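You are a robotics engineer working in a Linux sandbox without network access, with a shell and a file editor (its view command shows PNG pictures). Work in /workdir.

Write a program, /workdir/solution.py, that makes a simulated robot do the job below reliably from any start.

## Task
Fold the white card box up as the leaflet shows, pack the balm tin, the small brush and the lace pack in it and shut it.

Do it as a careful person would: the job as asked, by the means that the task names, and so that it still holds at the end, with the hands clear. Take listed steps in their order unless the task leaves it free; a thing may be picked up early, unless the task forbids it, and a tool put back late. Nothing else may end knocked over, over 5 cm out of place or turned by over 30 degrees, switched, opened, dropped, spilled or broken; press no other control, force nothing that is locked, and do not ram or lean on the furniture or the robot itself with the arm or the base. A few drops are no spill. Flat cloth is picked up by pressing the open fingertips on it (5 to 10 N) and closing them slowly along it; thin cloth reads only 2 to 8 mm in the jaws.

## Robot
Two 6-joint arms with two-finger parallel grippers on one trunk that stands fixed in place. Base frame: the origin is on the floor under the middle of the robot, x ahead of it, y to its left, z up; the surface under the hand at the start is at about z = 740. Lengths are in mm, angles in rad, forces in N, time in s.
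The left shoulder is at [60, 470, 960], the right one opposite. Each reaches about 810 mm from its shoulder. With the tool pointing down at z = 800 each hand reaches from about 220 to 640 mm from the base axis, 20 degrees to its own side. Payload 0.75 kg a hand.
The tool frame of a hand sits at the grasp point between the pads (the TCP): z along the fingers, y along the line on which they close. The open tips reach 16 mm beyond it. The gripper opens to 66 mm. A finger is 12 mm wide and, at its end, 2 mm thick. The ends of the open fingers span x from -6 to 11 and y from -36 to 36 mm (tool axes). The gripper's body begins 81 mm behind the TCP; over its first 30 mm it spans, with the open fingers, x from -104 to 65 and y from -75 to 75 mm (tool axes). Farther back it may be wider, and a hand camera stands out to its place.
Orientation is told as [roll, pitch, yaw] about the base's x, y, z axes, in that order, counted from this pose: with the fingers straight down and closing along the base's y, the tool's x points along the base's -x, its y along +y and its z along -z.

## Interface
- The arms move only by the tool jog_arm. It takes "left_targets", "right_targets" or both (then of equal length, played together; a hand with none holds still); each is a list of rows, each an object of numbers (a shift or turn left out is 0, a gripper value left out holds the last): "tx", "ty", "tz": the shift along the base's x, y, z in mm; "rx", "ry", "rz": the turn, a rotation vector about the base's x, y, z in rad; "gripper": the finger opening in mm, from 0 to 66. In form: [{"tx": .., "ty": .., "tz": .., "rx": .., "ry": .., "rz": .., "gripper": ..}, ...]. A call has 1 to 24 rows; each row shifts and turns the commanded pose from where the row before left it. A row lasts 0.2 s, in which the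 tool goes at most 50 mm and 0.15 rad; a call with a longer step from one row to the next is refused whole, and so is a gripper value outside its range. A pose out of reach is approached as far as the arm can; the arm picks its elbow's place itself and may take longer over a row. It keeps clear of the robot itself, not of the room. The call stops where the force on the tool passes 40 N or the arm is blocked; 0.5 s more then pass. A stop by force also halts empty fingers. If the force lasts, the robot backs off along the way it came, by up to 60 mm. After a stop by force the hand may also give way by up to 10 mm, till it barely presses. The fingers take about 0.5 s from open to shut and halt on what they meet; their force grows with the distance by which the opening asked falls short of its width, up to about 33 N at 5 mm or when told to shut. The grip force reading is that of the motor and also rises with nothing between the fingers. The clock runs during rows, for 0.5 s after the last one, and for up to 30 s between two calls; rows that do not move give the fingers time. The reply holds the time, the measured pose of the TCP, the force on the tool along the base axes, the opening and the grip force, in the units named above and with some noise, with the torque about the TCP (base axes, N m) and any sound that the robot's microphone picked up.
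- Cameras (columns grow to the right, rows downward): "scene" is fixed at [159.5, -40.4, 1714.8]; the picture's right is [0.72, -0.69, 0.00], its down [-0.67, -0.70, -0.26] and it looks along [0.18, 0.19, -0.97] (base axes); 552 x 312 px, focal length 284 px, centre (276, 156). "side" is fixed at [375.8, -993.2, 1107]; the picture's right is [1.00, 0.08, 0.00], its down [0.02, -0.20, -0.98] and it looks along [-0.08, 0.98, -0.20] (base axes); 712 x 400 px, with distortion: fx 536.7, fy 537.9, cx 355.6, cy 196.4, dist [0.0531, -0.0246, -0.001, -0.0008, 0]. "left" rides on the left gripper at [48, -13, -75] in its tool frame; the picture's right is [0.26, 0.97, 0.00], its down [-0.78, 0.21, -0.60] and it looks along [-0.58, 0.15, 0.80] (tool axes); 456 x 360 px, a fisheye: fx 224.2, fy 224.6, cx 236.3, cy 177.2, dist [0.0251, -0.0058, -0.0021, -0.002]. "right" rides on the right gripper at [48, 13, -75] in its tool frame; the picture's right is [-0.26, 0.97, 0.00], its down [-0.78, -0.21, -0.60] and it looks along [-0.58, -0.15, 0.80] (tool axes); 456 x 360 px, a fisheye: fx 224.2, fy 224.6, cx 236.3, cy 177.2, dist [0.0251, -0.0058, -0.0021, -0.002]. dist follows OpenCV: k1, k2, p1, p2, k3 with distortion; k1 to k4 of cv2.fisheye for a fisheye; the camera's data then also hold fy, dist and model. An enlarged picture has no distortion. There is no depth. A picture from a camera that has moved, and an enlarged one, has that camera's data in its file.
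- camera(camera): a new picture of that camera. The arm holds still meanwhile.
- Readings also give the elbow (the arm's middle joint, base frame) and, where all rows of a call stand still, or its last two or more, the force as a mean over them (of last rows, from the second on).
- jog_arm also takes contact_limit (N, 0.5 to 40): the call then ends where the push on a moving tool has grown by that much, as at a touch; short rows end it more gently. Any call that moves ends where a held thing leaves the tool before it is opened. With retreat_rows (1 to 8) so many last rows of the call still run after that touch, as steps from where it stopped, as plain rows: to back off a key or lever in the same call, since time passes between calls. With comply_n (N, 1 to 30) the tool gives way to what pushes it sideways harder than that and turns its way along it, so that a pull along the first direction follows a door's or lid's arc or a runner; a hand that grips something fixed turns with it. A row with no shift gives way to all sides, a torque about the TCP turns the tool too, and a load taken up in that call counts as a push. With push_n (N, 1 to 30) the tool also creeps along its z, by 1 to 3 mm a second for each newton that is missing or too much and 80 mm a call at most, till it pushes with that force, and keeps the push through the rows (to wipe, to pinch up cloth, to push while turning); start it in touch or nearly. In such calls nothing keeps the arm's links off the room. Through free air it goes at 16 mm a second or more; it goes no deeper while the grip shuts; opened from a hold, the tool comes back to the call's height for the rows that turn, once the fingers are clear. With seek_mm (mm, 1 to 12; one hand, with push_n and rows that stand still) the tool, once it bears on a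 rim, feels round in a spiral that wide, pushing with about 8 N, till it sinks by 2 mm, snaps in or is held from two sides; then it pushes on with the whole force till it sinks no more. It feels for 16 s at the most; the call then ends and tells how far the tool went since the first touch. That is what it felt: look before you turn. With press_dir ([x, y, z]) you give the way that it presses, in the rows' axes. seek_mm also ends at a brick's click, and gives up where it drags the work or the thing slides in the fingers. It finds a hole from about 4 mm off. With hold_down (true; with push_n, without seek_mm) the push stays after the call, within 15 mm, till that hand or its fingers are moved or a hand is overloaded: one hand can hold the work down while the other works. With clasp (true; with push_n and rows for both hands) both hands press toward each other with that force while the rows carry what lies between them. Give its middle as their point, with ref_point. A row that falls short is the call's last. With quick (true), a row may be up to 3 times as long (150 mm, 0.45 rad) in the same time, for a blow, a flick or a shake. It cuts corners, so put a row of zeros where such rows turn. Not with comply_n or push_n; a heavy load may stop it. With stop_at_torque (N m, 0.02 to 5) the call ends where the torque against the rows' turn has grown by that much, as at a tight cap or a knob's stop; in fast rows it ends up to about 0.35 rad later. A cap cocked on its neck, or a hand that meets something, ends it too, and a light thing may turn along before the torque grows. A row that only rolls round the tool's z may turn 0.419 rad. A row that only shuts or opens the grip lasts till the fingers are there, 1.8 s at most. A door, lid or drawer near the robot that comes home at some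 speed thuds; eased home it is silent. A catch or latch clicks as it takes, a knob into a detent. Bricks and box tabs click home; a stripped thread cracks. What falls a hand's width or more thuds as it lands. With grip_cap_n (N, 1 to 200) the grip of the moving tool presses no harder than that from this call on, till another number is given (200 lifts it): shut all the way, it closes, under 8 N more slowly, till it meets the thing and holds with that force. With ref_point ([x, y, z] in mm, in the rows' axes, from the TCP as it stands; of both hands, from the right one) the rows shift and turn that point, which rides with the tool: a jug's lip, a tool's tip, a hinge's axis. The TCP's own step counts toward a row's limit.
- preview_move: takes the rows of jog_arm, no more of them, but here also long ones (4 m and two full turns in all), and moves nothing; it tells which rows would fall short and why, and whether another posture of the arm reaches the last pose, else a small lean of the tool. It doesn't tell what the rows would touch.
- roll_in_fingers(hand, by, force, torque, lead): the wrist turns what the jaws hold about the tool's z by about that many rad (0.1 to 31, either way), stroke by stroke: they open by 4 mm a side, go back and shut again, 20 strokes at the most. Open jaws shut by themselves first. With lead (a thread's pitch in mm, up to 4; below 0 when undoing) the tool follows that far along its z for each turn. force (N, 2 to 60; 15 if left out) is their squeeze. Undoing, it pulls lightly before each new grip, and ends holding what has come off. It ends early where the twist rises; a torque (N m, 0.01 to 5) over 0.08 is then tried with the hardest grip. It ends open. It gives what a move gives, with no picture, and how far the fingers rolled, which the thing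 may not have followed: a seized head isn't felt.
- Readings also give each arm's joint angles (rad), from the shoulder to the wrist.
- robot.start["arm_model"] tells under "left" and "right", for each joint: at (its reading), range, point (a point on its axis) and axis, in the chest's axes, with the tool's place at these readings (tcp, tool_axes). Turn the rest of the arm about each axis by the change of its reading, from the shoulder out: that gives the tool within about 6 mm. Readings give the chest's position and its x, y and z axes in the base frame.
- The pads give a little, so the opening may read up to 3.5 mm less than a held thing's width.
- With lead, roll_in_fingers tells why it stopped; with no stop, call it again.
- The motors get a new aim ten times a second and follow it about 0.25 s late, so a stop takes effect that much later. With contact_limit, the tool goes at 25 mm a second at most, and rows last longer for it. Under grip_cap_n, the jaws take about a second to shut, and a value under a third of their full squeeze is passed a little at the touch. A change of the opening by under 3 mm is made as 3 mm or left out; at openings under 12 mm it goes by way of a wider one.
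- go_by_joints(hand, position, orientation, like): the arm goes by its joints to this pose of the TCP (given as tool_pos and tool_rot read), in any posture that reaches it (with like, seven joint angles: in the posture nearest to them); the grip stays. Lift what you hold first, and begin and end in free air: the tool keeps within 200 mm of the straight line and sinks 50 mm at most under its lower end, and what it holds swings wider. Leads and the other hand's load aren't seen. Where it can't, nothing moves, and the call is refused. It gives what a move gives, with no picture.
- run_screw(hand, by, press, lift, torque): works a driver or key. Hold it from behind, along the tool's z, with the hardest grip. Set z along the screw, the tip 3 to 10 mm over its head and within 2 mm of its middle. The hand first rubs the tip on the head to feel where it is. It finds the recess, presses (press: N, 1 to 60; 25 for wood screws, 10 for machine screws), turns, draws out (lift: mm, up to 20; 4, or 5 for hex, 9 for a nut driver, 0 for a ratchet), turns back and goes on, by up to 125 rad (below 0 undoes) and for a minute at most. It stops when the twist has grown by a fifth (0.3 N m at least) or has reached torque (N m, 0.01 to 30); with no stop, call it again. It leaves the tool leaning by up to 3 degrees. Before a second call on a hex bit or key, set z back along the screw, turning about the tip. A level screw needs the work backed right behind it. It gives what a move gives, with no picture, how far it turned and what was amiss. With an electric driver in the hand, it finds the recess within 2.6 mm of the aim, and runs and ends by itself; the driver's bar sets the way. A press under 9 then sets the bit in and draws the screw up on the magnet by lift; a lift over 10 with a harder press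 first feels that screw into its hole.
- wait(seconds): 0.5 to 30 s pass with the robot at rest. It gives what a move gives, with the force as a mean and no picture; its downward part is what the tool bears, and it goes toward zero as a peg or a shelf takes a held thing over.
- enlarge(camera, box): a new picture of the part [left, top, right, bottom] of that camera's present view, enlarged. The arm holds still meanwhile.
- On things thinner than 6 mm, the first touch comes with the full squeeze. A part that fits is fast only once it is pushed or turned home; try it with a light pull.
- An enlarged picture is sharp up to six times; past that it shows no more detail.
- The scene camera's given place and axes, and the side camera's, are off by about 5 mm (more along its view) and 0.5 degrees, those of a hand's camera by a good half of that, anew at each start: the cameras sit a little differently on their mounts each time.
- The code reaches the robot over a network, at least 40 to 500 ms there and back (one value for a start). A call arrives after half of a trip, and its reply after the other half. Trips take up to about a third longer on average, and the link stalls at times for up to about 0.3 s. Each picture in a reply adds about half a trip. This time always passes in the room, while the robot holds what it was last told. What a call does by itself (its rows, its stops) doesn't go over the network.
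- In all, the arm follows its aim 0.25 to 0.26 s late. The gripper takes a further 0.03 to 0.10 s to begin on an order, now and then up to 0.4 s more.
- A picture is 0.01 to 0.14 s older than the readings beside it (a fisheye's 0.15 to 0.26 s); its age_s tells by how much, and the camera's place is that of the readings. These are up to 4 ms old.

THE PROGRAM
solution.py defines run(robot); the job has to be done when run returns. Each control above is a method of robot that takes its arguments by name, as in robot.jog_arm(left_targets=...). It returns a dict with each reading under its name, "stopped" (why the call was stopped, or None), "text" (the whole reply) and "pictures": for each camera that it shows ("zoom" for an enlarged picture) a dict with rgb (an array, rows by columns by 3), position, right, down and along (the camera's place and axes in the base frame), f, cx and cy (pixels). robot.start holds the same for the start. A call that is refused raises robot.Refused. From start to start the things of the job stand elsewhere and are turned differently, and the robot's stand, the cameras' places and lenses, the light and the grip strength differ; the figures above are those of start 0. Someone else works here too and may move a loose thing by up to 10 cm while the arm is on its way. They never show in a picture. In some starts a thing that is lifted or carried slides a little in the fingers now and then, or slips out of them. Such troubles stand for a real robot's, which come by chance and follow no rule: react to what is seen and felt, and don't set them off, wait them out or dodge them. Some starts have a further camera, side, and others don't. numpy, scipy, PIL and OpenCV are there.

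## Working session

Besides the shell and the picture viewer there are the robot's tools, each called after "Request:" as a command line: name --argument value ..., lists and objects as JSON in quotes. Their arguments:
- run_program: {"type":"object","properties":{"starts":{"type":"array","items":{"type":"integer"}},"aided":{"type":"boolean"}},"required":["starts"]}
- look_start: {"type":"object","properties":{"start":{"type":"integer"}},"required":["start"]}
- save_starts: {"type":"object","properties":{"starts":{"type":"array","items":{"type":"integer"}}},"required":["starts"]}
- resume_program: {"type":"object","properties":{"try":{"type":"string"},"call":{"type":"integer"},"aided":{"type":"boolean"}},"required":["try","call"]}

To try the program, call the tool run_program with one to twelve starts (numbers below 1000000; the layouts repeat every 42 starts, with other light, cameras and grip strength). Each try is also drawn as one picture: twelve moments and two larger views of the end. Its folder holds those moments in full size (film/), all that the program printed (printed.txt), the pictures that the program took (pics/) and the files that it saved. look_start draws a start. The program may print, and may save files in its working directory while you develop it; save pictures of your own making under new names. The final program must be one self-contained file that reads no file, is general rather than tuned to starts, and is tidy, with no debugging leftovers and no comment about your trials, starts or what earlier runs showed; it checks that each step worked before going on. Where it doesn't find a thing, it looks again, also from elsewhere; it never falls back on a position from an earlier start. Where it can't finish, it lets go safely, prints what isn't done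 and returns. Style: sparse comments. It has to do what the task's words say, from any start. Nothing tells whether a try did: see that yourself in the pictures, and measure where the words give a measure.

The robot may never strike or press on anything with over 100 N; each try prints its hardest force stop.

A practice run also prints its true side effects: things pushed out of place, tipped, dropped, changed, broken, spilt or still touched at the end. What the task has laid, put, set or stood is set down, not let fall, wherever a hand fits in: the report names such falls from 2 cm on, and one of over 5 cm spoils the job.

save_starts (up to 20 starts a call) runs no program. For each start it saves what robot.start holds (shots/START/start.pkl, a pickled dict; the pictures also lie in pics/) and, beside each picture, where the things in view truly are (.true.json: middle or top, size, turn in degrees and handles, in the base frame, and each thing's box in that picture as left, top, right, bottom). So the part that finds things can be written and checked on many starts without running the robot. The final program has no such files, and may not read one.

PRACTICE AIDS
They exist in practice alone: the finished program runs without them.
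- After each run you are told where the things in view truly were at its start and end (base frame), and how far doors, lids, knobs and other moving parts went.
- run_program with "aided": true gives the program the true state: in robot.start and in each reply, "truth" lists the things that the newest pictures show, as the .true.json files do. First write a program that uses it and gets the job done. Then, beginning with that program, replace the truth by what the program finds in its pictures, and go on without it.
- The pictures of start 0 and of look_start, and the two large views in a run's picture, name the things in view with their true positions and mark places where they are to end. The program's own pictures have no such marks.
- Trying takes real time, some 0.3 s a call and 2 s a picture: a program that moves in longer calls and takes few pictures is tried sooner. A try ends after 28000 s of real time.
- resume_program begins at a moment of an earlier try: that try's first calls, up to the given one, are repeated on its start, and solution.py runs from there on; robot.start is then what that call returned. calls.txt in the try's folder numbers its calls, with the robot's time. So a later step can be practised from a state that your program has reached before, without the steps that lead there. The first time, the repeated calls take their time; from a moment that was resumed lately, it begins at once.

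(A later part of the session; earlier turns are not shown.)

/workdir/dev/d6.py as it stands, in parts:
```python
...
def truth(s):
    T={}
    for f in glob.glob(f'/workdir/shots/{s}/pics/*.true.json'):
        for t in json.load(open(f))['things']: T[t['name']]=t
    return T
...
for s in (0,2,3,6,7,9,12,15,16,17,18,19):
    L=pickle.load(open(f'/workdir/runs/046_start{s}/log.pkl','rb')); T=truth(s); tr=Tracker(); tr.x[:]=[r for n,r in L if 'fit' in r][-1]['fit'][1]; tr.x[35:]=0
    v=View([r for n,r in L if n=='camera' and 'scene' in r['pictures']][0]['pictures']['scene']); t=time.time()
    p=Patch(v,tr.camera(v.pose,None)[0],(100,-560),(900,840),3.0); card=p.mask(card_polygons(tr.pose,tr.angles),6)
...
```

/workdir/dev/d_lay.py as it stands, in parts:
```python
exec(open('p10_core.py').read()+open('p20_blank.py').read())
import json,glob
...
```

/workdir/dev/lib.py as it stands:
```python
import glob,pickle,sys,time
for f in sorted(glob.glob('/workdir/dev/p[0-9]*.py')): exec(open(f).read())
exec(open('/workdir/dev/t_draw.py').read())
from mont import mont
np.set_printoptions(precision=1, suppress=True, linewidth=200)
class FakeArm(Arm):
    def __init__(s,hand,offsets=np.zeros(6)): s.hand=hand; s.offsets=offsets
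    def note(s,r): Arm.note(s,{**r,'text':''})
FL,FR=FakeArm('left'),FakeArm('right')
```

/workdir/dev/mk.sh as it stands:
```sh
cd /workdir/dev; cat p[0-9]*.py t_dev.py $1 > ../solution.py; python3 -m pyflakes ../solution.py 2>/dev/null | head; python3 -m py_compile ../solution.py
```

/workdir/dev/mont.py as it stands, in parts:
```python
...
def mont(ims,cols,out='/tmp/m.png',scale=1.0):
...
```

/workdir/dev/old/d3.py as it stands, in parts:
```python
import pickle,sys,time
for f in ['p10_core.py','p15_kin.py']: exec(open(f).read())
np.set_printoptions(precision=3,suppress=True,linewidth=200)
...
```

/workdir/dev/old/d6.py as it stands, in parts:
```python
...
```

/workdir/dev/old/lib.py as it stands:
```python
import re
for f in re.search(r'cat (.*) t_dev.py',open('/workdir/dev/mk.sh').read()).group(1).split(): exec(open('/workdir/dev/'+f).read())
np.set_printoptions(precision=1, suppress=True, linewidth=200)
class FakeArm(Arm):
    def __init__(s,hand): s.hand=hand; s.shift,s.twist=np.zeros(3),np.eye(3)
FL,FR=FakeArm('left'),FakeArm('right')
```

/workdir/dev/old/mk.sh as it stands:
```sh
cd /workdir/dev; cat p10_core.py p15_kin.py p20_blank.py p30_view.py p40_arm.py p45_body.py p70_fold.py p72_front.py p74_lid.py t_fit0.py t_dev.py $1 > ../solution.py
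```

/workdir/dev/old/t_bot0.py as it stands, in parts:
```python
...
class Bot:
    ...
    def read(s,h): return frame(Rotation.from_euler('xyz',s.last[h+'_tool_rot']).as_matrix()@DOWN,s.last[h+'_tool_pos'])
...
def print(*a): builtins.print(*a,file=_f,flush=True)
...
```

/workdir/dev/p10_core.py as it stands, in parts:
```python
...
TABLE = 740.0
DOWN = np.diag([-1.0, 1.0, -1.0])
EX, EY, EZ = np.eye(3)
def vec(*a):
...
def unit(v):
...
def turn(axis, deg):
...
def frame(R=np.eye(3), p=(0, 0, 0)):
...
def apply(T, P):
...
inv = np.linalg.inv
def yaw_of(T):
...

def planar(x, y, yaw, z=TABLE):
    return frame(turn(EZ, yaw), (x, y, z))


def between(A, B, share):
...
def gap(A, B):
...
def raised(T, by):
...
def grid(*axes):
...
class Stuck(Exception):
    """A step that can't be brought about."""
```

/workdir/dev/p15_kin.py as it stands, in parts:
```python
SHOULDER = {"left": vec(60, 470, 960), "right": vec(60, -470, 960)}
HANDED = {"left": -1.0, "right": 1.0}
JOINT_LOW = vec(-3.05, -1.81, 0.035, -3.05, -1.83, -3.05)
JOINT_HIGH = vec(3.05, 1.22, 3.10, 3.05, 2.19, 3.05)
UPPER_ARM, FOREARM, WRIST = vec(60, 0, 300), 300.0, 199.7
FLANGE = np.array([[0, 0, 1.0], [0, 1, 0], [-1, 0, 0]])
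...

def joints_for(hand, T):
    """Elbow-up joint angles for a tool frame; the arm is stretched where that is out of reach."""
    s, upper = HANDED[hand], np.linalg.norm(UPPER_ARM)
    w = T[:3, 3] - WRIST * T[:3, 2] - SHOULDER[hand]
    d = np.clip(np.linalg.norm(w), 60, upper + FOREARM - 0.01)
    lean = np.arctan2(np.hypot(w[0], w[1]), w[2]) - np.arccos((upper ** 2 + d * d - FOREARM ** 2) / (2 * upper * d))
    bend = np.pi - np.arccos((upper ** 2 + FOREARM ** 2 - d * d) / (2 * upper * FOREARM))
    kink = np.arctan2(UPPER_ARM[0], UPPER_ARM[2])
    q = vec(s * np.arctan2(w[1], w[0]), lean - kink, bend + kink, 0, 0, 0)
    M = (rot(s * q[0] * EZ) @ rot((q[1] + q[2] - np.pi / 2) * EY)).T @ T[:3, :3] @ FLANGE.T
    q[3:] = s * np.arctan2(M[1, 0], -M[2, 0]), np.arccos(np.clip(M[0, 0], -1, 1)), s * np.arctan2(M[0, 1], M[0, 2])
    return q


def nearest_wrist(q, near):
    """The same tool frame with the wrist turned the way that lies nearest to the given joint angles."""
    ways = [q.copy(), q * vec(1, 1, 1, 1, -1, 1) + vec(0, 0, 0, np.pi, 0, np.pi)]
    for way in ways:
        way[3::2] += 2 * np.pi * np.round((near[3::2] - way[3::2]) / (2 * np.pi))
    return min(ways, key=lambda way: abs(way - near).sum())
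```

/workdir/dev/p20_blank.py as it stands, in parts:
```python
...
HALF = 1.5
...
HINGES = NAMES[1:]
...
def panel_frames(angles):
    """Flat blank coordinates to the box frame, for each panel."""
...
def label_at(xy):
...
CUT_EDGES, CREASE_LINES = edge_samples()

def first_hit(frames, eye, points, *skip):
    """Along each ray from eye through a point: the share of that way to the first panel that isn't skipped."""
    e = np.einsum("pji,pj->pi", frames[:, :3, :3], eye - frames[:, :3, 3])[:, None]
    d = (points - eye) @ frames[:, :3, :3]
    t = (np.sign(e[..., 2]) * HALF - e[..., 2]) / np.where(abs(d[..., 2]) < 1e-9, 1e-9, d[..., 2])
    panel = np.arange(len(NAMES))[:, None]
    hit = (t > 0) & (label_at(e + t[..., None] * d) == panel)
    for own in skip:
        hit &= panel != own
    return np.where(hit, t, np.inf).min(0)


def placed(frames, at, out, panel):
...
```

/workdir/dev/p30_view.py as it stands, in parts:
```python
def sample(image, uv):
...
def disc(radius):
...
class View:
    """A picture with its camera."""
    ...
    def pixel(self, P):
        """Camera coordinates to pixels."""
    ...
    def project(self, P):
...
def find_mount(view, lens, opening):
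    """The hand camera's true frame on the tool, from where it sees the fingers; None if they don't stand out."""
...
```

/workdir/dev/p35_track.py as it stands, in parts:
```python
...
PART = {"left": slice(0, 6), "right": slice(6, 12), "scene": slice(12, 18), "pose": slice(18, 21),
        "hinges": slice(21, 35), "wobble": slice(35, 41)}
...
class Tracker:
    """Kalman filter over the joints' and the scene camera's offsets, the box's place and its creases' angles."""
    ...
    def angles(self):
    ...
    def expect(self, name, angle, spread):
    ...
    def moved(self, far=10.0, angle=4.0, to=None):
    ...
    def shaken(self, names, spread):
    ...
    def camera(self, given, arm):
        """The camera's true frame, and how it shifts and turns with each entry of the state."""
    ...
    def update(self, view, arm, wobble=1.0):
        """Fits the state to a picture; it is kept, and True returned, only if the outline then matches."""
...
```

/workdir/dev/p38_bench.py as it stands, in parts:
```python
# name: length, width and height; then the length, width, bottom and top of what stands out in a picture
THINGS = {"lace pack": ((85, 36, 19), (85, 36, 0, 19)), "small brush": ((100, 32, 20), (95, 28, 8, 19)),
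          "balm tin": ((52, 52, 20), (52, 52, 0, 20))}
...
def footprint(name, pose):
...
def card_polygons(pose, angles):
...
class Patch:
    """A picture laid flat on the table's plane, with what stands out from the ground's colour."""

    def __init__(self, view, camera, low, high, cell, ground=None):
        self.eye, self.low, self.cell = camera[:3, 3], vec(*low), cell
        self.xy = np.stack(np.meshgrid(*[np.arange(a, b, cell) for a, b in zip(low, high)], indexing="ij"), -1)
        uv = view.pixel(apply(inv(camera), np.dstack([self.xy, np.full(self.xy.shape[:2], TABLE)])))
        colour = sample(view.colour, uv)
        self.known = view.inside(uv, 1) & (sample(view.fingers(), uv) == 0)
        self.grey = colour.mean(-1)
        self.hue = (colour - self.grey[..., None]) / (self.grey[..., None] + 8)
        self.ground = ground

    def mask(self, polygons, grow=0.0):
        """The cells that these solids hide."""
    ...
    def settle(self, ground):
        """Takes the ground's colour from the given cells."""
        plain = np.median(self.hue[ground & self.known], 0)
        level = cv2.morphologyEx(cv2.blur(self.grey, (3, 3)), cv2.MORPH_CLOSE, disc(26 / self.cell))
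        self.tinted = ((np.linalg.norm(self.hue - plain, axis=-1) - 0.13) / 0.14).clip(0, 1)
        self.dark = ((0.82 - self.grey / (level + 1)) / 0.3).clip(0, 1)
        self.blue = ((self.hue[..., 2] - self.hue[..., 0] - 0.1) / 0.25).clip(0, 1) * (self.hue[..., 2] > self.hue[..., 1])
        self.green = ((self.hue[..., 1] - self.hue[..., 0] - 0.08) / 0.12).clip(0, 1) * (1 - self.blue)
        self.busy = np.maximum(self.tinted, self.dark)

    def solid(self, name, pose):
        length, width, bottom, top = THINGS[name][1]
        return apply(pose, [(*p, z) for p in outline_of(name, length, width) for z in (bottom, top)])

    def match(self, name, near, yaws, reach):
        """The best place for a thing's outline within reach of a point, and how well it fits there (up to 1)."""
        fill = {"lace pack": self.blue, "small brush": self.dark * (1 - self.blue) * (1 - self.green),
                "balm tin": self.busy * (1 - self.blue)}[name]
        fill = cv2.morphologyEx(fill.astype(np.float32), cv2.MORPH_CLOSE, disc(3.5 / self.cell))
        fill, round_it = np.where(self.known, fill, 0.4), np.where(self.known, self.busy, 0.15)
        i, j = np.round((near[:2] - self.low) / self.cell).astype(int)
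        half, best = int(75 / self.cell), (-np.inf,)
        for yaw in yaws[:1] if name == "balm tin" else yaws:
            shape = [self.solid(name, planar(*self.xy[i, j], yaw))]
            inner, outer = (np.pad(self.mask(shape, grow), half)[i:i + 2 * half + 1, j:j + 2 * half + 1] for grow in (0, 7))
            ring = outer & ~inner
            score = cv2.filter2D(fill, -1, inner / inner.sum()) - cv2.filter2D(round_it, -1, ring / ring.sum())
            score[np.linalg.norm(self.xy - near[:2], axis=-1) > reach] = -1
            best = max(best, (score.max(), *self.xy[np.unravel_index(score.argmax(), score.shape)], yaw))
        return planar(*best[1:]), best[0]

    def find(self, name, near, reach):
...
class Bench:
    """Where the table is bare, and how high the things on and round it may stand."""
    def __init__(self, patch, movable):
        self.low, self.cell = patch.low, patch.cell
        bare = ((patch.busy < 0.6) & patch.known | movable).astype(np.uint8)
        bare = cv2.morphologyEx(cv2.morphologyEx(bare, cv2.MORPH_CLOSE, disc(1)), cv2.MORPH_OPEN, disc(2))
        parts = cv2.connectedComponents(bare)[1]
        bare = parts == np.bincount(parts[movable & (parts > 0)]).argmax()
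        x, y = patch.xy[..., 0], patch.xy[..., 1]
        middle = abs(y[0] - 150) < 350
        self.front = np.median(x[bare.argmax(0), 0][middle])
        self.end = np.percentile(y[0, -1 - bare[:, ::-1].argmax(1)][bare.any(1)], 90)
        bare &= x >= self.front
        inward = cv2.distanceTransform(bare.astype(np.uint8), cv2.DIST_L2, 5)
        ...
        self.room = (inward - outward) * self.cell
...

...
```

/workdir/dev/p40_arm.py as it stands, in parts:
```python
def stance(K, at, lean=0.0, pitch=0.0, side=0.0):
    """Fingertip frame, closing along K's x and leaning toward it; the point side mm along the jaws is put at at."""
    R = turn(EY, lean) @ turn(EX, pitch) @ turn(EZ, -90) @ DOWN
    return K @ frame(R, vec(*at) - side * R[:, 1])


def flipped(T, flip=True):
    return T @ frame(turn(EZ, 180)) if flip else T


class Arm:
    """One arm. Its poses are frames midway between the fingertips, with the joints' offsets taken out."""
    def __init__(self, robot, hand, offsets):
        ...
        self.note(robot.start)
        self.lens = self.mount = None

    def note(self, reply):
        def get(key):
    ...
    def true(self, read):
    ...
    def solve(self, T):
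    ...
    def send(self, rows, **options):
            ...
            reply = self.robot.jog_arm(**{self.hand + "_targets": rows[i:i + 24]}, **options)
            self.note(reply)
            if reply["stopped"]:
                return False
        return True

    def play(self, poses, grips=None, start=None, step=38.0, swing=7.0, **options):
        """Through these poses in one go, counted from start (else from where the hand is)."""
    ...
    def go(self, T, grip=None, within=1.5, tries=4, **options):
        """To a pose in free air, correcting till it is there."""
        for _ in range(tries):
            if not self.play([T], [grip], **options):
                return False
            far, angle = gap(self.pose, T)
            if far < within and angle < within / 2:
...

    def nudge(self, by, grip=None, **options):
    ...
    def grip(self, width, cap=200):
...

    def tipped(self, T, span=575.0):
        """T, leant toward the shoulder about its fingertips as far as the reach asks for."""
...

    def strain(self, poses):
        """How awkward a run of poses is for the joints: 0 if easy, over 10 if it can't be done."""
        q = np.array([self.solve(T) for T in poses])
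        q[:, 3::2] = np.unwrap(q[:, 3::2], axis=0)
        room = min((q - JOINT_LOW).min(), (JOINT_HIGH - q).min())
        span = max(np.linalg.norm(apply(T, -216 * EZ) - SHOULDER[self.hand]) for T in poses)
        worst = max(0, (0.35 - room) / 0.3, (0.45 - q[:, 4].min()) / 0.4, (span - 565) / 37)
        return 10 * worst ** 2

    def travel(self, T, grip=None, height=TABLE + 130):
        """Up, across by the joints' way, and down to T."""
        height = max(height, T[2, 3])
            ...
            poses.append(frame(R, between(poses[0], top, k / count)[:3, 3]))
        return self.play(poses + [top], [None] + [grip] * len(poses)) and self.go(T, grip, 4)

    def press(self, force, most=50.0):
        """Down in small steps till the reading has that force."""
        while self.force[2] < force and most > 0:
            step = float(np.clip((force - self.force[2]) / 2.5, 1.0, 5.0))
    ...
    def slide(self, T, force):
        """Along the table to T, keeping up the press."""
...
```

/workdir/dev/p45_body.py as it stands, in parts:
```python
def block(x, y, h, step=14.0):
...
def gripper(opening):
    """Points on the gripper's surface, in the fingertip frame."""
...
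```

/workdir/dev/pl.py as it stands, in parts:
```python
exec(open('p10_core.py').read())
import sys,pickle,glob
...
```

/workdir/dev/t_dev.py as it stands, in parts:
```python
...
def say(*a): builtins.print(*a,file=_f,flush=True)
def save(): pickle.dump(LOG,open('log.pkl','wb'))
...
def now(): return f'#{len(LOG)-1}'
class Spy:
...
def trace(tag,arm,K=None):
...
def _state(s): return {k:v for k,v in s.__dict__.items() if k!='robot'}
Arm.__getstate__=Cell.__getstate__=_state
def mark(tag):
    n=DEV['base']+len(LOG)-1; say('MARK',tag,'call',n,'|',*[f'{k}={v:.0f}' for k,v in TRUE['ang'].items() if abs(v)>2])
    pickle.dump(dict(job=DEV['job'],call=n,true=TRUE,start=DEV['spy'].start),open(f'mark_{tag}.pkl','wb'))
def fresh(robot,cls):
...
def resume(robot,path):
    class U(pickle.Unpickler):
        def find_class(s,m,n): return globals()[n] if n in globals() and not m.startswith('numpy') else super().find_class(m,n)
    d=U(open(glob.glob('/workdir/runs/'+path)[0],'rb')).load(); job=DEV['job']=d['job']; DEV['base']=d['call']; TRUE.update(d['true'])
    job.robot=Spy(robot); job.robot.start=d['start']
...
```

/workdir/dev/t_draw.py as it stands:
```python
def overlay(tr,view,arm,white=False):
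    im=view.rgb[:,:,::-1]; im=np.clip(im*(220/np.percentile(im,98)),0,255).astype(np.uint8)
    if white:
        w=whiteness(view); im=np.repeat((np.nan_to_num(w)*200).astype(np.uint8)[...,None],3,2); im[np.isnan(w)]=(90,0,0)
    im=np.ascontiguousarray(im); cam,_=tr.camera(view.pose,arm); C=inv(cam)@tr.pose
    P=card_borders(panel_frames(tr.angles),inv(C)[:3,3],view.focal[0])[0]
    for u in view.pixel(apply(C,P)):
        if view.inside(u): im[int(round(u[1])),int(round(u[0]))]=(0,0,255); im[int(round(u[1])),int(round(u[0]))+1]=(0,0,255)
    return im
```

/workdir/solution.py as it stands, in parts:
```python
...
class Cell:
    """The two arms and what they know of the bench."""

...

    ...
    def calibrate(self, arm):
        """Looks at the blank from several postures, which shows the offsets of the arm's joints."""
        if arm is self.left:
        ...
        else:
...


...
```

```bash
cd /workdir/dev; python3 - <<'E'
import re
def sub(f,a,b):
    s=open(f).read(); assert a in s,(f,a[:40]); open(f,'w').write(s.replace(a,b))
# vectorised inverse kinematics
s=open('p15_kin.py').read(); i=s.index('def joints_for'); j=s.index('def nearest_wrist')
open('p15_kin.py','w').write(s[:i]+'''def joints_for(hand, T):
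    """Elbow-up joint angles for tool frames; the arm is stretched where one is out of reach."""
    s, upper = HANDED[hand], np.linalg.norm(UPPER_ARM)
    x, y, z = np.moveaxis(T[..., :3, 3] - WRIST * T[..., :3, 2] - SHOULDER[hand], -1, 0)
    d, swing = np.clip(np.sqrt(x * x + y * y + z * z), 60, upper + FOREARM - 0.01), np.arctan2(y, x)
    lean = np.arctan2(np.hypot(x, y), z) - np.arccos((upper ** 2 + d * d - FOREARM ** 2) / (2 * upper * d))
    bend = np.pi - np.arccos((upper ** 2 + FOREARM ** 2 - d * d) / (2 * upper * FOREARM))
    kink = np.arctan2(UPPER_ARM[0], UPPER_ARM[2])
    forearm = Rotation.from_euler("ZY", np.c_[np.ravel(swing), np.ravel(lean + bend) - np.pi / 2])
    M = forearm.inv().as_matrix().reshape(T[..., :3, :3].shape) @ T[..., :3, :3] @ FLANGE.T
    return np.stack([s * swing, lean - kink, bend + kink, s * np.arctan2(M[..., 1, 0], -M[..., 2, 0]),
                     np.arccos(M[..., 0, 0].clip(-1, 1)), s * np.arctan2(M[..., 0, 1], M[..., 0, 2])], -1)


'''+s[j:])
s=open('p40_arm.py').read(); i=s.index('    def strain'); j=s.index('    def travel')
open('p40_arm.py','w').write(s[:i]+'''    def strain(self, poses):
        """How awkward runs of poses are for the joints: 0 if easy, over 10 if they can't be done."""
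        poses = np.asarray(poses)
        q = self.solve(poses)
        q[..., 3::2] = np.unwrap(q[..., 3::2], axis=-2)
        room = np.minimum(q - JOINT_LOW, JOINT_HIGH - q).min((-1, -2))
        span = np.linalg.norm(poses[..., :3, 3] - 216 * poses[..., :3, 2] - SHOULDER[self.hand], axis=-1).max(-1)
        worst = np.max([(0.35 - room) / 0.3, (0.45 - q[..., 4].min(-1)) / 0.4, (span - 555) / 45], 0)
        return 10 * worst.clip(0) ** 2

'''+s[j:])
sub('p40_arm.py','''        self.lens = self.mount = None
''','''        self.lens = self.mount = self.other = None
''')
sub('p40_arm.py','''            self.note(reply)
            if reply''','''            self.note(reply)
            self.other.note(reply)
            if reply''')
sub('p40_arm.py','span=575.0','span=562.0')
sub('p40_arm.py','''def stance(K, at, lean=0.0, pitch=0.0, side=0.0):
    """Fingertip frame, closing along K's x and leaning toward it; the point side mm along the jaws is put at at."""
    R = turn(EY, lean) @ turn(EX, pitch) @ turn(EZ, -90) @ DOWN
    return K @ frame(R, vec(*at) - side * R[:, 1])


def flipped(T, flip=True):
    return T @ frame(turn(EZ, 180)) if flip else T
''','''def stance(K, at, lean=0.0, pitch=0.0, flip=False, side=0.0):
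    """Fingertip frame, closing along K's x and leaning toward it; the point side mm along the jaws is put at at."""
    R = turn(EY, lean) @ turn(EX, pitch) @ turn(EZ, -90) @ DOWN
    return K @ frame(R @ turn(EZ, 180 * flip), vec(*at) - side * R[:, 1])
''')
sub('p40_arm.py','''        for _ in range(tries):
            if not self.play([T], [grip], **options):
                return False
''','''        stops = 0
        for _ in range(tries):
            stops += not self.play([T], [grip], **options)
            if stops > 1:
                return False
''')
sub('p40_arm.py','''        return self.play(poses + [top], [None] + [grip] * len(poses)) and self.go(T, grip, 4)
''','''        self.play(poses + [top], [None] + [grip] * len(poses))
        if gap(self.pose, top)[0] > 30 and not self.go(top, grip, 15):
            raise Stuck(f"the {self.hand} arm is held up on its way")
        return self.go(T, grip, within)
''')
sub('p40_arm.py','height=TABLE + 130):','height=TABLE + 130, within=4.0):')
sub('p10_core.py','''def planar(x, y, yaw, z=TABLE):''','''def planar(x, y, yaw, z=TABLE):''')
# bench
s=open('p38_bench.py').read()
s=s.replace('''        self.hue = (colour - self.grey[..., None]) / (self.grey[..., None] + 8)
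        self.ground = ground
''','''        self.hue = np.log(colour + 6) @ np.array([[-1, -0.5], [0, 1], [1, -0.5]])
''').replace('cell, ground=None):','cell):')
i=s.index('        plain = np.median'); j=s.index('    def solid')
s=s[:i]+'''        cool, green = np.moveaxis(self.hue - np.median(self.hue[ground & self.known], 0), -1, 0)
        level = cv2.morphologyEx(cv2.blur(self.grey, (3, 3)), cv2.MORPH_CLOSE, disc(26 / self.cell))
        self.dark = ((0.82 - self.grey / (level + 1)) / 0.3).clip(0, 1)
        self.green = ((green - 0.1) / 0.1).clip(0, 1) * (cool > 0.2)
        self.blue = ((cool - 0.5) / 0.14).clip(0, 1) * (green < 0.04)
        self.busy = np.maximum(((np.hypot(np.where(cool > 0, cool, cool / 2), green) - 0.13) / 0.14).clip(0, 1), self.dark)

'''+s[j:]
i=s.index('        bare &= x >= self.front')
s=s[:i]+'''        bare = np.where(x < self.front + 20, (x > 190) & (y < self.end), bare)
        inward, outward = (cv2.distanceTransform(m.astype(np.uint8), cv2.DIST_L2, 5) for m in (bare, ~bare))
        self.room = (inward - outward) * self.cell
        flat = bare | (cv2.blur(patch.green, (9, 9)) > 0.3)
        height = np.where(flat, 0, 55 + 1.3 * self.cell * cv2.distanceTransform((~flat).astype(np.uint8), cv2.DIST_L2, 5))
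        height = np.where(x < 195, 100 * (x < 175), np.where(y > self.end + 10, 900, height.clip(0, 280)))
        self.height = cv2.blur(cv2.dilate(height.astype(np.float32), disc(14 / self.cell)), (3, 3))

    def at(self, layer, P):
        ij = np.round((P[..., :2] - self.low) / self.cell).astype(int)
        return layer[ij[..., 0].clip(0, layer.shape[0] - 1), ij[..., 1].clip(0, layer.shape[1] - 1)]


'''
open('p38_bench.py','w').write(s)
E
python3 d6.py
```

```text
0 lace 5 1 1 q0.53 smal 3 3 -1 q0.86 balm 3 0 0 q0.85 | e202 end637 1.0s | balm -1 -4 0 q0.83 smal -2 -2 -1 q0.80 lace -2 -2 1 q0.57
2 lace 1 1 0 q0.58 smal 0 3 1 q0.82 balm -1 1 0 q0.80 | e178 end634 0.9s | balm -1 -2 0 q0.79 smal -1 -1 -1 q0.80 lace 1 1 0 q0.54
3 lace 2 0 -1 q0.63 smal -5 0 -2 q0.85 balm -4 -2 0 q0.72 | e193 end784 0.9s | balm -1 2 0 q0.73 lace 1 0 -1 q0.55 smal 0 2 0 q0.81
6 lace -5 2 -2 q0.51 smal -3 2 1 q0.81 balm -2 -1 0 q0.88 | e295 end736 0.9s | smal 0 2 1 q0.78 balm -2 -2 0 q0.83 lace 0 -1 0 q0.54
7 lace 173 219 -4 q0.31 smal -2 3 -3 q0.79 balm -6 -1 0 q0.64 | e196 end637 0.9s | balm -4 -1 0 q0.81 smal -1 0 1 q0.80 lace -6 1 0 q0.58
9 lace 0 5 2 q0.57 smal -3 1 0 q0.85 balm -2 5 0 q0.81 | e199 end640 0.9s | smal 2 9 0 q0.84 balm 1 4 0 q0.79 lace 2 5 0 q0.60
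12 lace -173 191 -47 q0.31 smal 5 7 0 q0.79 balm 4 -1 0 q0.66 | e205 end637 1.0s | balm 5 1 0 q0.82 smal 4 2 -2 q0.81 lace 2 1 -1 q0.64
15 lace 181 25 -84 q0.31 smal -6 5 -3 q0.76 balm -9 -3 0 q0.69 | e292 end634 0.9s | balm -4 -1 0 q0.83 smal -1 1 1 q0.82 lace -2 2 0 q0.58
16 lace -6 0 4 q0.50 smal -6 1 -1 q0.82 balm -6 1 0 q0.79 | e241 end685 0.9s | balm 1 6 0 q0.77 lace -1 6 0 q0.53 smal 75 46 27 q0.28
17 lace -1 -4 3 q0.45 smal 0 3 0 q0.82 balm 0 -2 0 q0.78 | e244 end688 0.9s | lace -4 5 -1 q0.67 balm -2 2 0 q0.80 smal -5 4 -2 q0.77
18 lace -2 -2 4 q0.44 smal -5 5 -1 q0.88 balm -3 1 0 q0.80 | e196 end637 0.9s | balm 0 1 0 q0.79 smal -1 4 -1 q0.82 lace -1 0 0 q0.62
19 lace 2 1 -1 q0.59 smal -3 5 -1 q0.82 balm -2 1 0 q0.75 | e193 end631 0.9s | balm 6 4 0 q0.76 smal 1 2 -3 q0.75 lace 2 -1 -1 q0.72
```

```bash
cd /workdir/dev; cat > d7.py <<'E'
exec(open('lib.py').read()); import json
def truth(s):
    T={}
    for f in glob.glob(f'/workdir/shots/{s}/pics/*.true.json'):
        for t in json.load(open(f))['things']: T[t['name']]=t
    return T
ims=[]
for s in (0,7,12,15,17,18):
    L=pickle.load(open(f'/workdir/runs/046_start{s}/log.pkl','rb')); T=truth(s); tr=Tracker(); tr.x[:]=[r for n,r in L if 'fit' in r][-1]['fit'][1]; tr.x[35:]=0
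    v=View([r for n,r in L if n=='enlarge'][1]['pictures']['zoom']); cam=tr.camera(v.pose,None)[0]; c=np.array(T['lace pack']['centre'][:2])
    p=Patch(v,cam,c-100,c+100,1.25); p.settle(np.ones_like(p.known))
    col=sample(v.colour,v.pixel(apply(inv(cam),np.dstack([p.xy,np.full(p.xy.shape[:2],TABLE)]))))[...,::-1]
    cool=p.hue[...,0]-np.median(p.hue[...,0])
    P,q=p.find('lace pack',c+20,70); print(s,P[:2,3]-c,q, np.percentile(cool[p.mask([p.solid('lace pack',planar(*c,T['lace pack']['yaw']))])],(10,30,50,70,90)).round(2).tolist())
    ims.append(np.vstack([col[:160,:160],np.dstack([p.blue*255,p.busy*120,p.dark*255])[:160,:160]]).astype(np.uint8))
mont(ims,6)
E
python3 d7.py
```

```text
0 [3.8 1.2] 0.6155011030967192 [0.34, 0.86, 1.16, 1.29, 1.36]
7 [-5.  0.] 0.41436061255612694 [0.19, 0.57, 0.64, 0.68, 0.8]
12 [6.2 2.5] 0.36626458167145537 [0.24, 0.57, 0.63, 0.67, 0.81]
15 [-6.2  1.2] 0.18978230672832608 [-0.23, 0.3, 0.46, 0.6, 0.7]
17 [-2.5 -2.5] 0.5240348042215404 [0.55, 0.76, 0.93, 1.01, 1.09]
18 [-2.5  0. ] 0.5063613697213574 [0.54, 0.68, 0.78, 0.89, 0.99]
```

View /tmp/m.png

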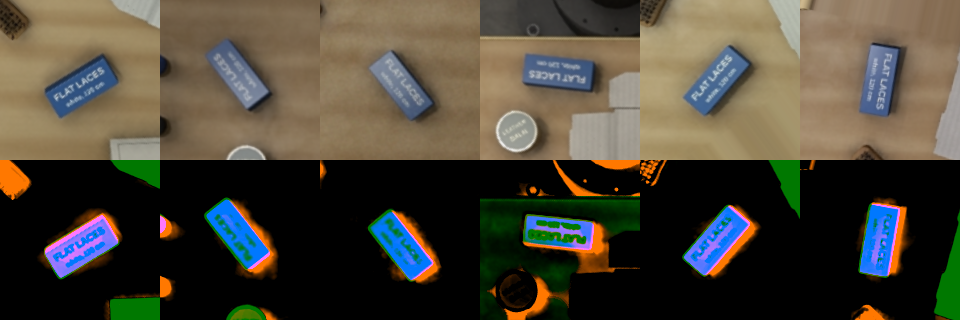

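```bash
cd /workdir/dev; python3 - <<'E'
def sub(f,a,b):
    s=open(f).read(); assert a in s,(f,a[:40]); open(f,'w').write(s.replace(a,b))
sub('p38_bench.py','((cool - 0.5) / 0.14)','((cool - 0.47) / 0.1)')
sub('p38_bench.py','''        self.busy = np.maximum(((np.hypot(np.where(cool > 0, cool, cool / 2), green) - 0.13) / 0.14).clip(0, 1), self.dark)
''','''        self.tinted = ((np.hypot(np.where(cool > 0, cool, cool / 2), green) - 0.13) / 0.14).clip(0, 1)
        self.busy = np.maximum(self.tinted, self.dark)
''')
sub('p38_bench.py','''        fill, round_it = np.where(self.known, fill, 0.4), np.where(self.known, self.busy, 0.15)
''','''        fill = np.where(self.known, fill, 0.4)
        round_it = np.where(self.known, self.tinted if name == "lace pack" else self.busy, 0.15)
''')
sub('p20_blank.py','''def first_hit(''','''def card_points(angles, step=6.0):
    """Points all over the panels, in the box frame."""
    P = grid(np.arange(-140, 141, step), np.arange(-174, 295, step), [0.0])
    P, panel = P[label_at(P) < 255], label_at(P)[label_at(P) < 255]
    return placed(panel_frames(angles), np.r_[P, CUT_EDGES[0]], np.r_[P, CUT_EDGES[0]], np.r_[panel, CUT_EDGES[2]])[0]


def first_hit(''')
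sub('t_dev.py','''def mark(tag):''','''class _P(pickle.Pickler):
    def persistent_id(s,o): return o.__name__ if isinstance(o,type) and globals().get(o.__name__) is o and o.__module__==Cell.__module__ else None
    def reducer_override(s,o):
        if type(o).__module__==Cell.__module__ and not isinstance(o,type) and hasattr(o,'__dict__') and not callable(o): return (object.__new__,(type(o),),_state(o))
        return NotImplemented
def mark(tag):''')
sub('t_dev.py','''    pickle.dump(dict(job=DEV['job'],call=n,true=TRUE,start=DEV['spy'].start),open(f'mark_{tag}.pkl','wb'))''','''    with open(f'mark_{tag}.pkl','wb') as f: _P(f).dump(dict(job=DEV['job'],call=n,true=TRUE,start=DEV['spy'].start))''')
sub('t_dev.py','''        def find_class(s,m,n): return globals()[n] if n in globals() and not m.startswith('numpy') else super().find_class(m,n)
''','''        def persistent_load(s,n): return globals()[n]
''')
sub('t_dev.py','''Arm.__getstate__=Cell.__getstate__=_state
''','')
E
cat > p60_cell.py <<'E'
BOX = np.eye(4)


class Move:
    """One way to do a step: frames that a hand passes through, with its opening and a price on top."""

    def __init__(self, arm, poses, opening, price=0.0, **how):
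        self.arm, self.poses, self.opening, self.price = arm, np.array(poses), opening, price
        self.__dict__.update(how)

    def points(self, least=0.0):
        hand = gripper(self.opening)
        return np.vstack([apply(T, hand[-hand[:, 2] >= least]) for T in self.poses])


class Cell:
    """The two arms and what they know of the bench."""

    def __init__(self, robot):
        self.robot, self.box, self.bench, self.things = robot, Tracker(), None, {}
        self.left, self.right = self.arms = [Arm(robot, hand, self.box.x[PART[hand]]) for hand in SHOULDER]
        self.left.other, self.right.other = self.right, self.left

    def park(self, *arms):
        for arm in arms:
            poses = [stance(planar(270, -470 * HANDED[arm.hand], 90), 360 * EZ, flip=flip) for flip in (0, 1)]
            if gap(arm.pose, poses[0])[0] > 40:
                arm.travel(min(poses, key=lambda T: abs(arm.solve(T)[5] - arm.joints[5])), height=0, within=30)

    def scene(self, middle=None, across=None):
        """A scene picture; with a point given, an enlarged one of so many mm round it."""
        if middle is None:
            return View(self.robot.camera(camera="scene")["pictures"]["scene"])
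        whole = View(self.robot.start["pictures"]["scene"])
        half = min(across / np.linalg.norm(whole.pose[:3, 3] - middle) * whole.focal[0], whole.h) / 2 * vec(whole.w / whole.h, 1)
        corner = (whole.project(middle) - half).clip(0, vec(whole.w, whole.h) - 2 * half)
        return View(self.robot.enlarge(camera="scene", box=[int(v) for v in (*corner, *corner + 2 * half)])["pictures"]["zoom"])

    def picture(self, arm):
        view = arm.picture()
        arm.lens = inv(arm.read) @ view.pose if arm.lens is None else arm.lens
        arm.mount = find_mount(view, arm.lens, arm.width) if arm.mount is None else arm.mount
        return view

    def overlook(self):
        """Finds the box from above, with both arms out of the way."""
        self.park(*self.arms)
        for far, angle, loose in ((6, 2, 0), (25, 10, 6), (70, 25, 12)):
            self.box.moved(far, angle)
            self.box.shaken(HINGES, loose)
            if self.box.update(self.scene(apply(self.box.pose, (0, 55, 0)), 500 + 2 * far), None):
                return
        raise Stuck("the box can't be made out")

    def look(self, arm):
        view = arm.picture()
        if self.box.update(view, arm):
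            return True
        self.box.moved(20, 8)
        return self.box.update(view, arm)

    def hover(self, arm, T, grip=66):
        """Goes to a frame given on the box, and looks at the box from there."""
        for _ in range(4):
            far, angle = gap(arm.pose, self.box.pose @ T)
            if far > 100 or angle > 60:
                arm.travel(self.box.pose @ T, grip, self.headroom(), 8)
            else:
                arm.go(self.box.pose @ T, grip, 6, 2)
            if not self.look(arm):
                self.overlook()
            elif gap(arm.pose, self.box.pose @ T)[0] < 25:
                return
        arm.travel(self.box.pose @ T, grip, self.headroom())

    def headroom(self):
        return TABLE + max(110, card_points(self.box.angles)[:, 2].max() + 40)

    def calibrate(self, arm):
        """Looks at the blank from several postures, which shows the offsets of the arm's joints."""
        if arm is self.left:
            views = ((0, 70, 180, 0, 0, 0), (30, -10, 120, 35, 25, 0), (-20, 130, 130, -30, -20, 15), (0, 120, 130, 110, 0, -20),
                     (0, 0, 120, 170, -20, 0))
        else:
            views = ((0, -190, 170, 180, 0, 15), (-40, -170, 130, 140, 20, 15), (40, -170, 130, 215, -15, 15))
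        for x, y, z, heading, lean, pitch in views:
            at = apply(self.box.pose, (x, y, z))[:2] - SHOULDER[arm.hand][:2]
            at = SHOULDER[arm.hand][:2] + at * min(1, 640 / np.linalg.norm(at))
            arm.travel(arm.tipped(stance(planar(*at, heading), z * EZ, lean, pitch)), 66, within=15)
            view = self.picture(arm)
            if arm.mount is not None:
                self.box.update(view, arm)
        if arm.mount is None:
            arm.mount = arm.lens

    def survey(self):
        for arm in self.arms:
            self.picture(arm)
        self.park(*self.arms)
        whole = self.scene()
        for y in (250, 150, 350):
            self.box.moved(70, 22, planar(420, y, 0))
            if self.box.update(whole, None):
                break
        self.overlook()
        self.calibrate(self.left)
        self.overlook()
        whole = self.scene()
        patch = Patch(whole, self.box.camera(whole.pose, None)[0], (100, -560), (900, 840), 3.0)
        card = card_polygons(self.box.pose, self.box.angles)
        movable = patch.mask(card, 7)
        patch.settle(patch.mask(card, 40) & ~movable)
        for name in THINGS:
            hidden = patch.known & movable
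            patch.known &= ~hidden
            self.things[name] = patch.find(name, vec(450, 0), 380)[0]
            movable |= patch.mask([patch.solid(name, self.things[name])], 12)
        self.bench = Bench(patch, movable)

    def cost(self, move, places):
        """What speaks against a move with its frames set on each of these places."""
        poses, points = places[:, None] @ move.poses, move.points()[::3]
        P = points @ places[:, :3, :3].swapaxes(1, 2) + places[:, None, :3, 3]
        high = self.bench.at(self.bench.height, P)
        depth = np.where(high > 10, high + TABLE + 6 - P[..., 2], 0).max(1).clip(0)
        beyond = np.where(P[..., 2] < TABLE + 12, self.bench.front + 16 - P[..., 0], 0).max(1).clip(0)
        return move.price + move.arm.strain(poses) + (depth / 8) ** 2 + (beyond / 5) ** 2

    def choose(self, moves, place=None):
        costs = [self.cost(move, (self.box.pose if place is None else place)[None])[0] for move in moves]
        return moves[int(np.argmin(costs))], min(costs)

    def keep_off(self, moves, points, room=8.0, least=60.0):
        """Adds a price to each move for bringing the hand's upper part near to these points."""
        tree = cKDTree(points)
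        for move in moves:
            move.price += (max(0, room - tree.query(move.points(least), distance_upper_bound=room)[0].min()) / 2) ** 2
        return moves

    def place_for(self, steps, later=(), angles=None):
        """The best place for the box: the steps (each a list of moves) have to go well there, the later ones should."""
        grid_of = grid(np.arange(290, 600, 15.0), np.arange(-60, 420, 15.0), np.arange(-45, 46, 9.0))
        places = np.array([self.box.pose] + [planar(*p, TABLE + HALF) for p in grid_of])
        outline = card_points(angles or self.box.angles, 14)
        outline = outline[outline[:, 2] < 70][::5]
        room = self.bench.at(self.bench.room, outline @ places[:, :3, :3].swapaxes(1, 2) + places[:, None, :3, 3]).min(1)
        room[0] = np.inf
        total = ((22 - room).clip(0) / 6) ** 2 + ((self.bench.front + 75 - places[:, 0, 3]).clip(0) / 5) ** 2
        places, total = places[total < total[1:].min() + 8], total[total < total[1:].min() + 8]
        total[1:] += 1.5 + np.linalg.norm(places[1:, :2, 3] - self.box.pose[:2, 3], axis=1) / 150
        for weight, most, group in ((1.0, np.inf, steps), (0.3, 8.0, later)):
            for moves in group:
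                total += weight * np.min([self.cost(move, places) for move in moves], 0).clip(0, most)
        return places[total.argmin()]

    def holds(self):
        """Ways to take hold of the box: by a standing side wall, or else with two fingertips on its floor."""
        moves = []
        for name, s in (("sideL", -1), ("sideR", 1)):
            for flip, pitch, y in grid((0, 1), (-30, -15, 0, 15, 30), (-15, 15)):
                T = stance(BOX, (s * 91.5, y, 24), 0, pitch, flip)
                if self.box.angles[name] > 65:
                    moves.append(Move(self.left, [T], 34, abs(pitch) / 30, wall=name))
                    moves.append(Move(self.right, [T], 34, abs(pitch) / 30, wall=name))
        if not moves:
            moves = [Move(self.left, [stance(planar(0, 0, heading, HALF), 0 * EZ, 0, pitch)], 66, abs(pitch) / 30, wall=None)
                     for heading, pitch in grid(np.arange(0, 360, 45), (-20, 0, 20))]
        return self.keep_off(moves, card_points(self.box.angles))

    def shift(self, goal, far=10.0, angle=4.0):
        for _ in range(5):
            off = gap(self.box.pose, goal)
            if off[0] < far and off[1] < angle:
                return
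            moves = self.holds()
            for share in (1, 0.7, 0.4):
                stop = between(self.box.pose, goal, share)
                costs = [self.cost(move, np.array([self.box.pose, stop])).sum() for move in moves]
                if min(costs) < 9:
                    break
            move = moves[int(np.argmin(costs))]
            arm, T = move.arm, move.poses[0]
            self.park(arm.other)
            self.hover(arm, raised(T, 75), move.opening)
            if move.wall:
                arm.go(self.box.pose @ T, within=3)
                arm.grip(0, 25)
                lift, first = arm.pose[2, 3] + 2 - (stop @ T)[2, 3], self.box.pose
                arm.play([raised(between(first, stop, k / 8) @ T, lift) for k in range(1, 9)], step=16, swing=4)
                arm.go(raised(stop @ T, lift), within=4, tries=2)
                self.box.moved(8, 3, arm.pose @ inv(T))
                self.box.shaken([move.wall], 3)
                arm.grip(move.opening)
            else:
                arm.go(raised(self.box.pose @ T, 8), within=4, tries=2)
                arm.press(16)
                arm.slide(stop @ T, 15)
                self.box.moved(15, 6, arm.pose @ inv(T))
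            arm.nudge(75 * EZ)
            if not self.look(arm):
                self.overlook()
            far, angle = far + 3, angle + 1


E
cat > p64_things.py <<'E'
BERTHS = {"small brush": (-22, -22), "lace pack": (-30, 26), "balm tin": (50, 16)}


class Carrier:
    """Finds, takes and sets down the things that are to be packed."""

    def __init__(self, cell):
        self.cell = cell

    def spot(self, name, view, arm, reach):
        """Looks for a thing in a picture, round its last known place."""
        cell, near = self.cell, self.cell.things[name][:3, 3]
        patch = Patch(view, cell.box.camera(view.pose, arm)[0], near[:2] - reach - 70, near[:2] + reach + 70, 1 + reach / 150)
        card = card_polygons(cell.box.pose, cell.box.angles)
        patch.known &= ~patch.mask(card, 4)
        patch.known &= ~patch.mask([patch.solid(n, T) for n, T in cell.things.items() if n != name], 3)
        ground = (cell.bench.at(cell.bench.room, patch.xy) > 10) & (patch.xy[..., 0] > cell.bench.front + 15) & patch.known
        if ground.sum() < 200:
            return False
        patch.settle(ground)
        pose, fit = patch.find(name, near, reach)
        trace_thing(name, pose, fit, arm)
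        if fit > 0.45:
            cell.things[name] = pose
        return fit > 0.45

    def search(self, name):
        self.cell.park(*self.cell.arms)
        for reach in (40, 160, 400):
            if self.spot(name, self.cell.scene(self.cell.things[name][:3, 3], 2 * reach + 160), None, reach):
                return
        raise Stuck(f"the {name} can't be found")

    def grasps(self, name):
        """Ways to hold a thing, in its own frame."""
        headings = np.arange(0, 360, 30) if name == "balm tin" else (90, 270)
        return [Move(arm, [stance(planar(0, 0, heading, 0), (0, 0, 5 + abs(lean) / 3), lean, pitch)], 60,
                     (lean / 9) ** 2 + (pitch / 22) ** 2)
                for arm in self.cell.arms for heading, lean, pitch in grid(headings, (-12, 0, 12), (-30, -15, 0, 15, 30))]

    def others(self, name):
        return np.vstack([apply(T, block(*[(-a / 2, a / 2) for a in THINGS[n][0][:2]], (-20, 0), 9))
                          for n, T in self.cell.things.items() if n != name])

    def plan(self, name, goals, prices, boxed=False):
        """The cheapest grasp that serves both where the thing lies and at one of the goals: cost, grasp, goal."""
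        cell, here, best = self.cell, self.cell.things[name], (np.inf,)
        card = apply(cell.box.pose, card_points(cell.box.angles))
        moves = cell.keep_off(self.grasps(name), apply(inv(here), np.r_[self.others(name), card[card[:, 2] > TABLE + 5]]), 5, 0)
        for move in moves:
            cost = cell.cost(move, here[None])[0]
            if cost < best[0]:
                costs = cost - move.price + prices + cell.cost(move, goals)
                if boxed:
                    costs += [cell.keep_off([Move(None, goal @ move.poses, THINGS[name][0][1] + 6)], card, 6, 20)[0].price for goal in goals]
                best = min(best, (costs.min(), move, goals[costs.argmin()]), key=lambda b: b[0])
        return best

    def free_spots(self, name, keep_out):
        """Places on the bare table, clear of the other things and of the given outlines, and their prices."""
        bench, here = self.cell.bench, self.cell.things[name]
        spots = grid(np.arange(bench.front + 45, 700, 18.0), np.arange(-380, 420, 18.0), np.arange(0, 360, 30.0))
        spots = spots[bench.at(bench.room, spots) > 30]
        places = np.array([planar(*p) for p in spots])
        rim = block(*[(-a / 2, a / 2) for a in vec(*THINGS[name][0][:2]) + (0, 30)], (0, 0), 20)
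        P = rim @ places[:, :3, :3].swapaxes(1, 2) + places[:, None, :3, 3]
        room = np.minimum(bench.at(bench.room, P), P[..., 0] - bench.front - 8).min(1)
        room = np.minimum(room, cKDTree(np.r_[self.others(name), keep_out][:, :2]).query(P[..., :2])[0].min(1) - 14)
        prices = ((14 - room).clip(0) / 5) ** 2 + np.linalg.norm(places[:, :2, 3] - here[:2, 3], axis=1) / 200
        keep = np.argsort(prices)[:500]
        return places[keep], prices[keep]

    def take(self, name, planner):
        """Picks a thing up for the goal that the planner gives; tells the grasp and the goal."""
        cell, width = self.cell, THINGS[name][0][1]
        for _ in range(6):
            here = cell.things[name]
            _, move, goal = planner()
            arm, T = move.arm, move.poses[0]
            cell.park(arm.other)
            arm.travel(raised(here @ T, 70), 66, cell.headroom(), 6)
            if not self.spot(name, arm.picture(), arm, 50):
                self.search(name)
                continue
            turned = (yaw_of(cell.things[name]) - yaw_of(here) + 90) % 180 - 90
            cell.things[name] = planar(*cell.things[name][:2, 3], yaw_of(here) + turned * (name != "balm tin"))
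            if gap(here, cell.things[name])[0] > 25 or gap(here, cell.things[name])[1] > 20:
                continue
            here = cell.things[name]
            arm.go(raised(here @ T, 26), min(66, width + 26), 2)
            if arm.go(here @ T, within=2, tries=2) and arm.pose[2, 3] < (here @ T)[2, 3] + 6:
                arm.grip(0, 22)
                trace("taken", arm, here)
                if width - 7 < arm.width < width + 4:
                    return arm, inv(here) @ raised(arm.pose, 0), goal
                arm.grip(66)
            arm.nudge(70 * EZ)
        raise Stuck(f"the {name} can't be picked up")

    def carry(self, name, planner, height):
        """Moves a thing to the planner's goal; False if it is lost on the way."""
        arm, T, goal = self.take(name, planner)
        width = THINGS[name][0][1]
        T[:2, 3] -= (T[:3, 3] @ T[:3, 1]) * unit(T[:2, 1]) * (abs(T[2, 1]) < 0.1)
        arm.travel(raised(goal @ T, height), None, (goal @ T)[2, 3] + height)
        if arm.width > width - 7:
            arm.go(raised(goal @ T, 8), within=2, tries=3)
            rest = arm.force[2]
            arm.play([raised(goal @ T, 1)], step=6)
            arm.press(rest + 5, 6)
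            self.cell.things[name] = goal
            trace("placed", arm, goal)
        held = arm.width > width - 7
        arm.grip(arm.width + 9)
        arm.nudge((height + 15) * EZ)
        return held

    def clear(self, keep_out):
        """Sets aside the things that lie near these points."""
        cell, tree = self.cell, cKDTree(keep_out[:, :2])
        for name in sorted(THINGS, key=lambda n: cell.things[n][1, 3]):
            for _ in range(4):
                if tree.query(footprint(name, cell.things[name])[:, :2])[0].min() > 14:
                    break
                self.carry(name, lambda: self.plan(name, *self.free_spots(name, keep_out)), 45)
                self.search(name)


E
cat > p70_fold.py <<'E'
# name: where along the crease the fingers work, heading toward the parent, width of the panel
CREASES = {"sideL": ((-91.5, 0), 0, 49.5), "sideR": ((91.5, 0), 180, 49.5), "inner": ((0, -123.5), 90, 51.5),
           "flap": ((0, 253.6), -90, 40.4), "wingL": ((-87.2, 200), 0, 41.3), "wingR": ((87.2, 200), 180, 41.3)}
MOST_LEAN = 38.0


def on_panel(reach, angle):
    return vec(-reach * np.cos(np.radians(angle)), 0, reach * np.sin(np.radians(angle)))


class Pinch:
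    """Bends a panel with one hand: one tip pins the parent while the other finger carries the panel up and over."""

    def __init__(self, cell, name):
        at, heading, self.width = CREASES[name]
        self.cell, self.name, self.crease = cell, name, planar(*at, heading, 0)
        self.hinges = ["top", "inner"] if name == "inner" else [name]

    @property
    def angle(self):
        return sum(self.cell.box.angles[hinge] for hinge in self.hinges)

    def moves(self):
        moves = []
        for flip, pitch in grid((0, 1), (0, -0.5, 0.5)):
            poses = [stance(self.crease, (pin, 0, 3), lean, lean * pitch, flip, opening / 2)
                     for pin, lean, opening in ((62 - self.width, 0, 66), (25, 20, 55), (38, MOST_LEAN, 30))]
            looks_away = poses[0][:2, 0] @ unit(vec(0, 60) - poses[0][:2, 3])
            moves.append(Move(self.cell.left, poses, 66, 0.4 * (1 + looks_away) + abs(pitch), flip=flip, pitch=pitch))
        return moves

    def hand(self, pin, z, lean, opening):
        return self.cell.box.pose @ stance(self.crease, (pin, 0, z), lean, max(lean, 0) * self.move.pitch, self.move.flip, opening / 2)

    def lift(self, attempt):
        """The first bend of a flat panel, whose edge only friction carries."""
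        arm, pin, lean = self.move.arm, 62 - self.width, -2.7
        cap, push, force = DEV["variant"](attempt)
        arm.go(self.hand(pin, 7, lean, 66), within=1.2)
        arm.press(force)
        arm.grip(0, cap)
        trace("gripped", arm)
        opening = arm.width
        arm.play([self.hand(pin + push * share, 0, to, opening) for share, to in ((0.5, 3), (1, 14), (1, 26), (1, 40))],
                 start=self.hand(pin, 0, lean, opening), swing=7.5)
        trace("lifted", arm)
        return pin, 40, opening

    def bend(self, peak):
        arm, width, angle = self.move.arm, self.width, self.angle
        pin, lean, planned = min(width + 4 if peak > 160 else 38.0, 62.0 + on_panel(width, angle)[0], 21 + 3 * angle), 2.0, 66.0

        def opening_at(lean, panel):
            across = np.radians(panel - lean)
            reach = width if panel - lean < 90 else pin * np.sin(np.radians(lean)) / np.sin(across)
            return pin * np.cos(np.radians(lean)) + reach * np.cos(across) + 1
        arm.go(self.hand(pin, 7, lean, 66), within=1.2)
        arm.press(17)
        for _ in range(20):
            opening, ease = arm.width, np.clip((arm.force[2] - 18) / 4, -2, 2)
            touching = arm.squeeze > 5 or opening < opening_at(lean, max(angle, lean) + 6) - 4
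            sliding = opening < opening_at(lean, 55 + lean)
            to = min(MOST_LEAN, lean + 7) if touching else lean
            asked = max(opening - 6, opening_at(MOST_LEAN, min(peak, 155)))
            expected = opening - 2 if arm.squeeze > 5 and not sliding else asked
            arm.play([self.hand(pin, ease, to, expected)], [asked], start=self.hand(pin, 0, lean, planned), swing=3.6,
                     grip_cap_n=18 if sliding else 9)
            done = lean == MOST_LEAN and arm.width > opening - 1.5
            lean, planned = to, expected
            trace("tilted", arm)
            if done:
                break
        trace("peak", arm)
        if pin > width and arm.width < opening_at(MOST_LEAN, 125):
            arm.play([self.hand(pin, 0, 8, planned)], start=self.hand(pin, 0, lean, planned), swing=3.6, grip_cap_n=30)
            trace("flattened", arm)
            arm.play([self.hand(pin, 0, lean, planned)], start=self.hand(pin, 0, 8, planned))
        return pin, lean, planned

    def let_go(self, pin, lean, planned):
        openings = list(np.arange(self.move.arm.width, 66, 5.0)) + [66]
        poses = [self.hand(pin, 4 + min(k, 4), lean * (1 - 0.7 * k / len(openings)), w) for k, w in enumerate(openings)]
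        self.move.arm.play(poses, openings, start=self.hand(pin, 0, lean, planned))
        self.move.arm.play([self.hand(pin, 65, 0, 66)])

    def fold(self, wanted, peak, rounds=12):
        """Bends again and again till the panel rests at the wanted angle."""
        cell = self.cell
        for attempt in range(rounds + 1):
            self.move = cell.choose(self.moves())[0]
            cell.hover(self.move.arm, stance(self.crease, (-18, 0, 85), flip=self.move.flip))
            note_round(self, attempt)
            if self.angle >= wanted or attempt == rounds:
                return self.angle
            self.move.arm.play([self.hand(62 + on_panel(self.width, self.angle)[0], on_panel(self.width, self.angle)[2] + 30, 0, 66)])
            first = self.angle
            self.let_go(*(self.lift(attempt) if first < 9 else self.bend(peak)))
            cell.box.moved(4, 1.5)
            for hinge in self.hinges:
                cell.box.expect(hinge, (first + max(0, wanted - first) * 0.3) / len(self.hinges), 18 / len(self.hinges))


E
cat >> t_dev.py <<'E'
def trace_thing(name,pose,fit,arm):
    t=TRUE['things'].get(name)
    say(now(),'spot',name[:5],arm.hand[0] if arm else 's','q%.2f'%fit,'%.0f %.0f %.0f'%(*pose[:2,3],yaw_of(pose)),'err %.0f %.0f %.0f'%(*(pose[:2,3]-t['centre'][:2]),(yaw_of(pose)-t['yaw']+90)%180-90) if t else '')
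def note_round(p,attempt):
    say(now(),'round',p.name,attempt,'est %.0f true %.0f'%(p.angle,sum(TRUE['ang'][h] for h in p.hinges)),'var',DEV.pop('used','-'),'flip %d pitch %.1f'%(p.move.flip,p.move.pitch))
def guarded(f):
    def run(robot):
        try: f(robot)
        except BaseException: say(traceback.format_exc()[-900:])
        save()
    return run
E
```

```text
(no output)
```

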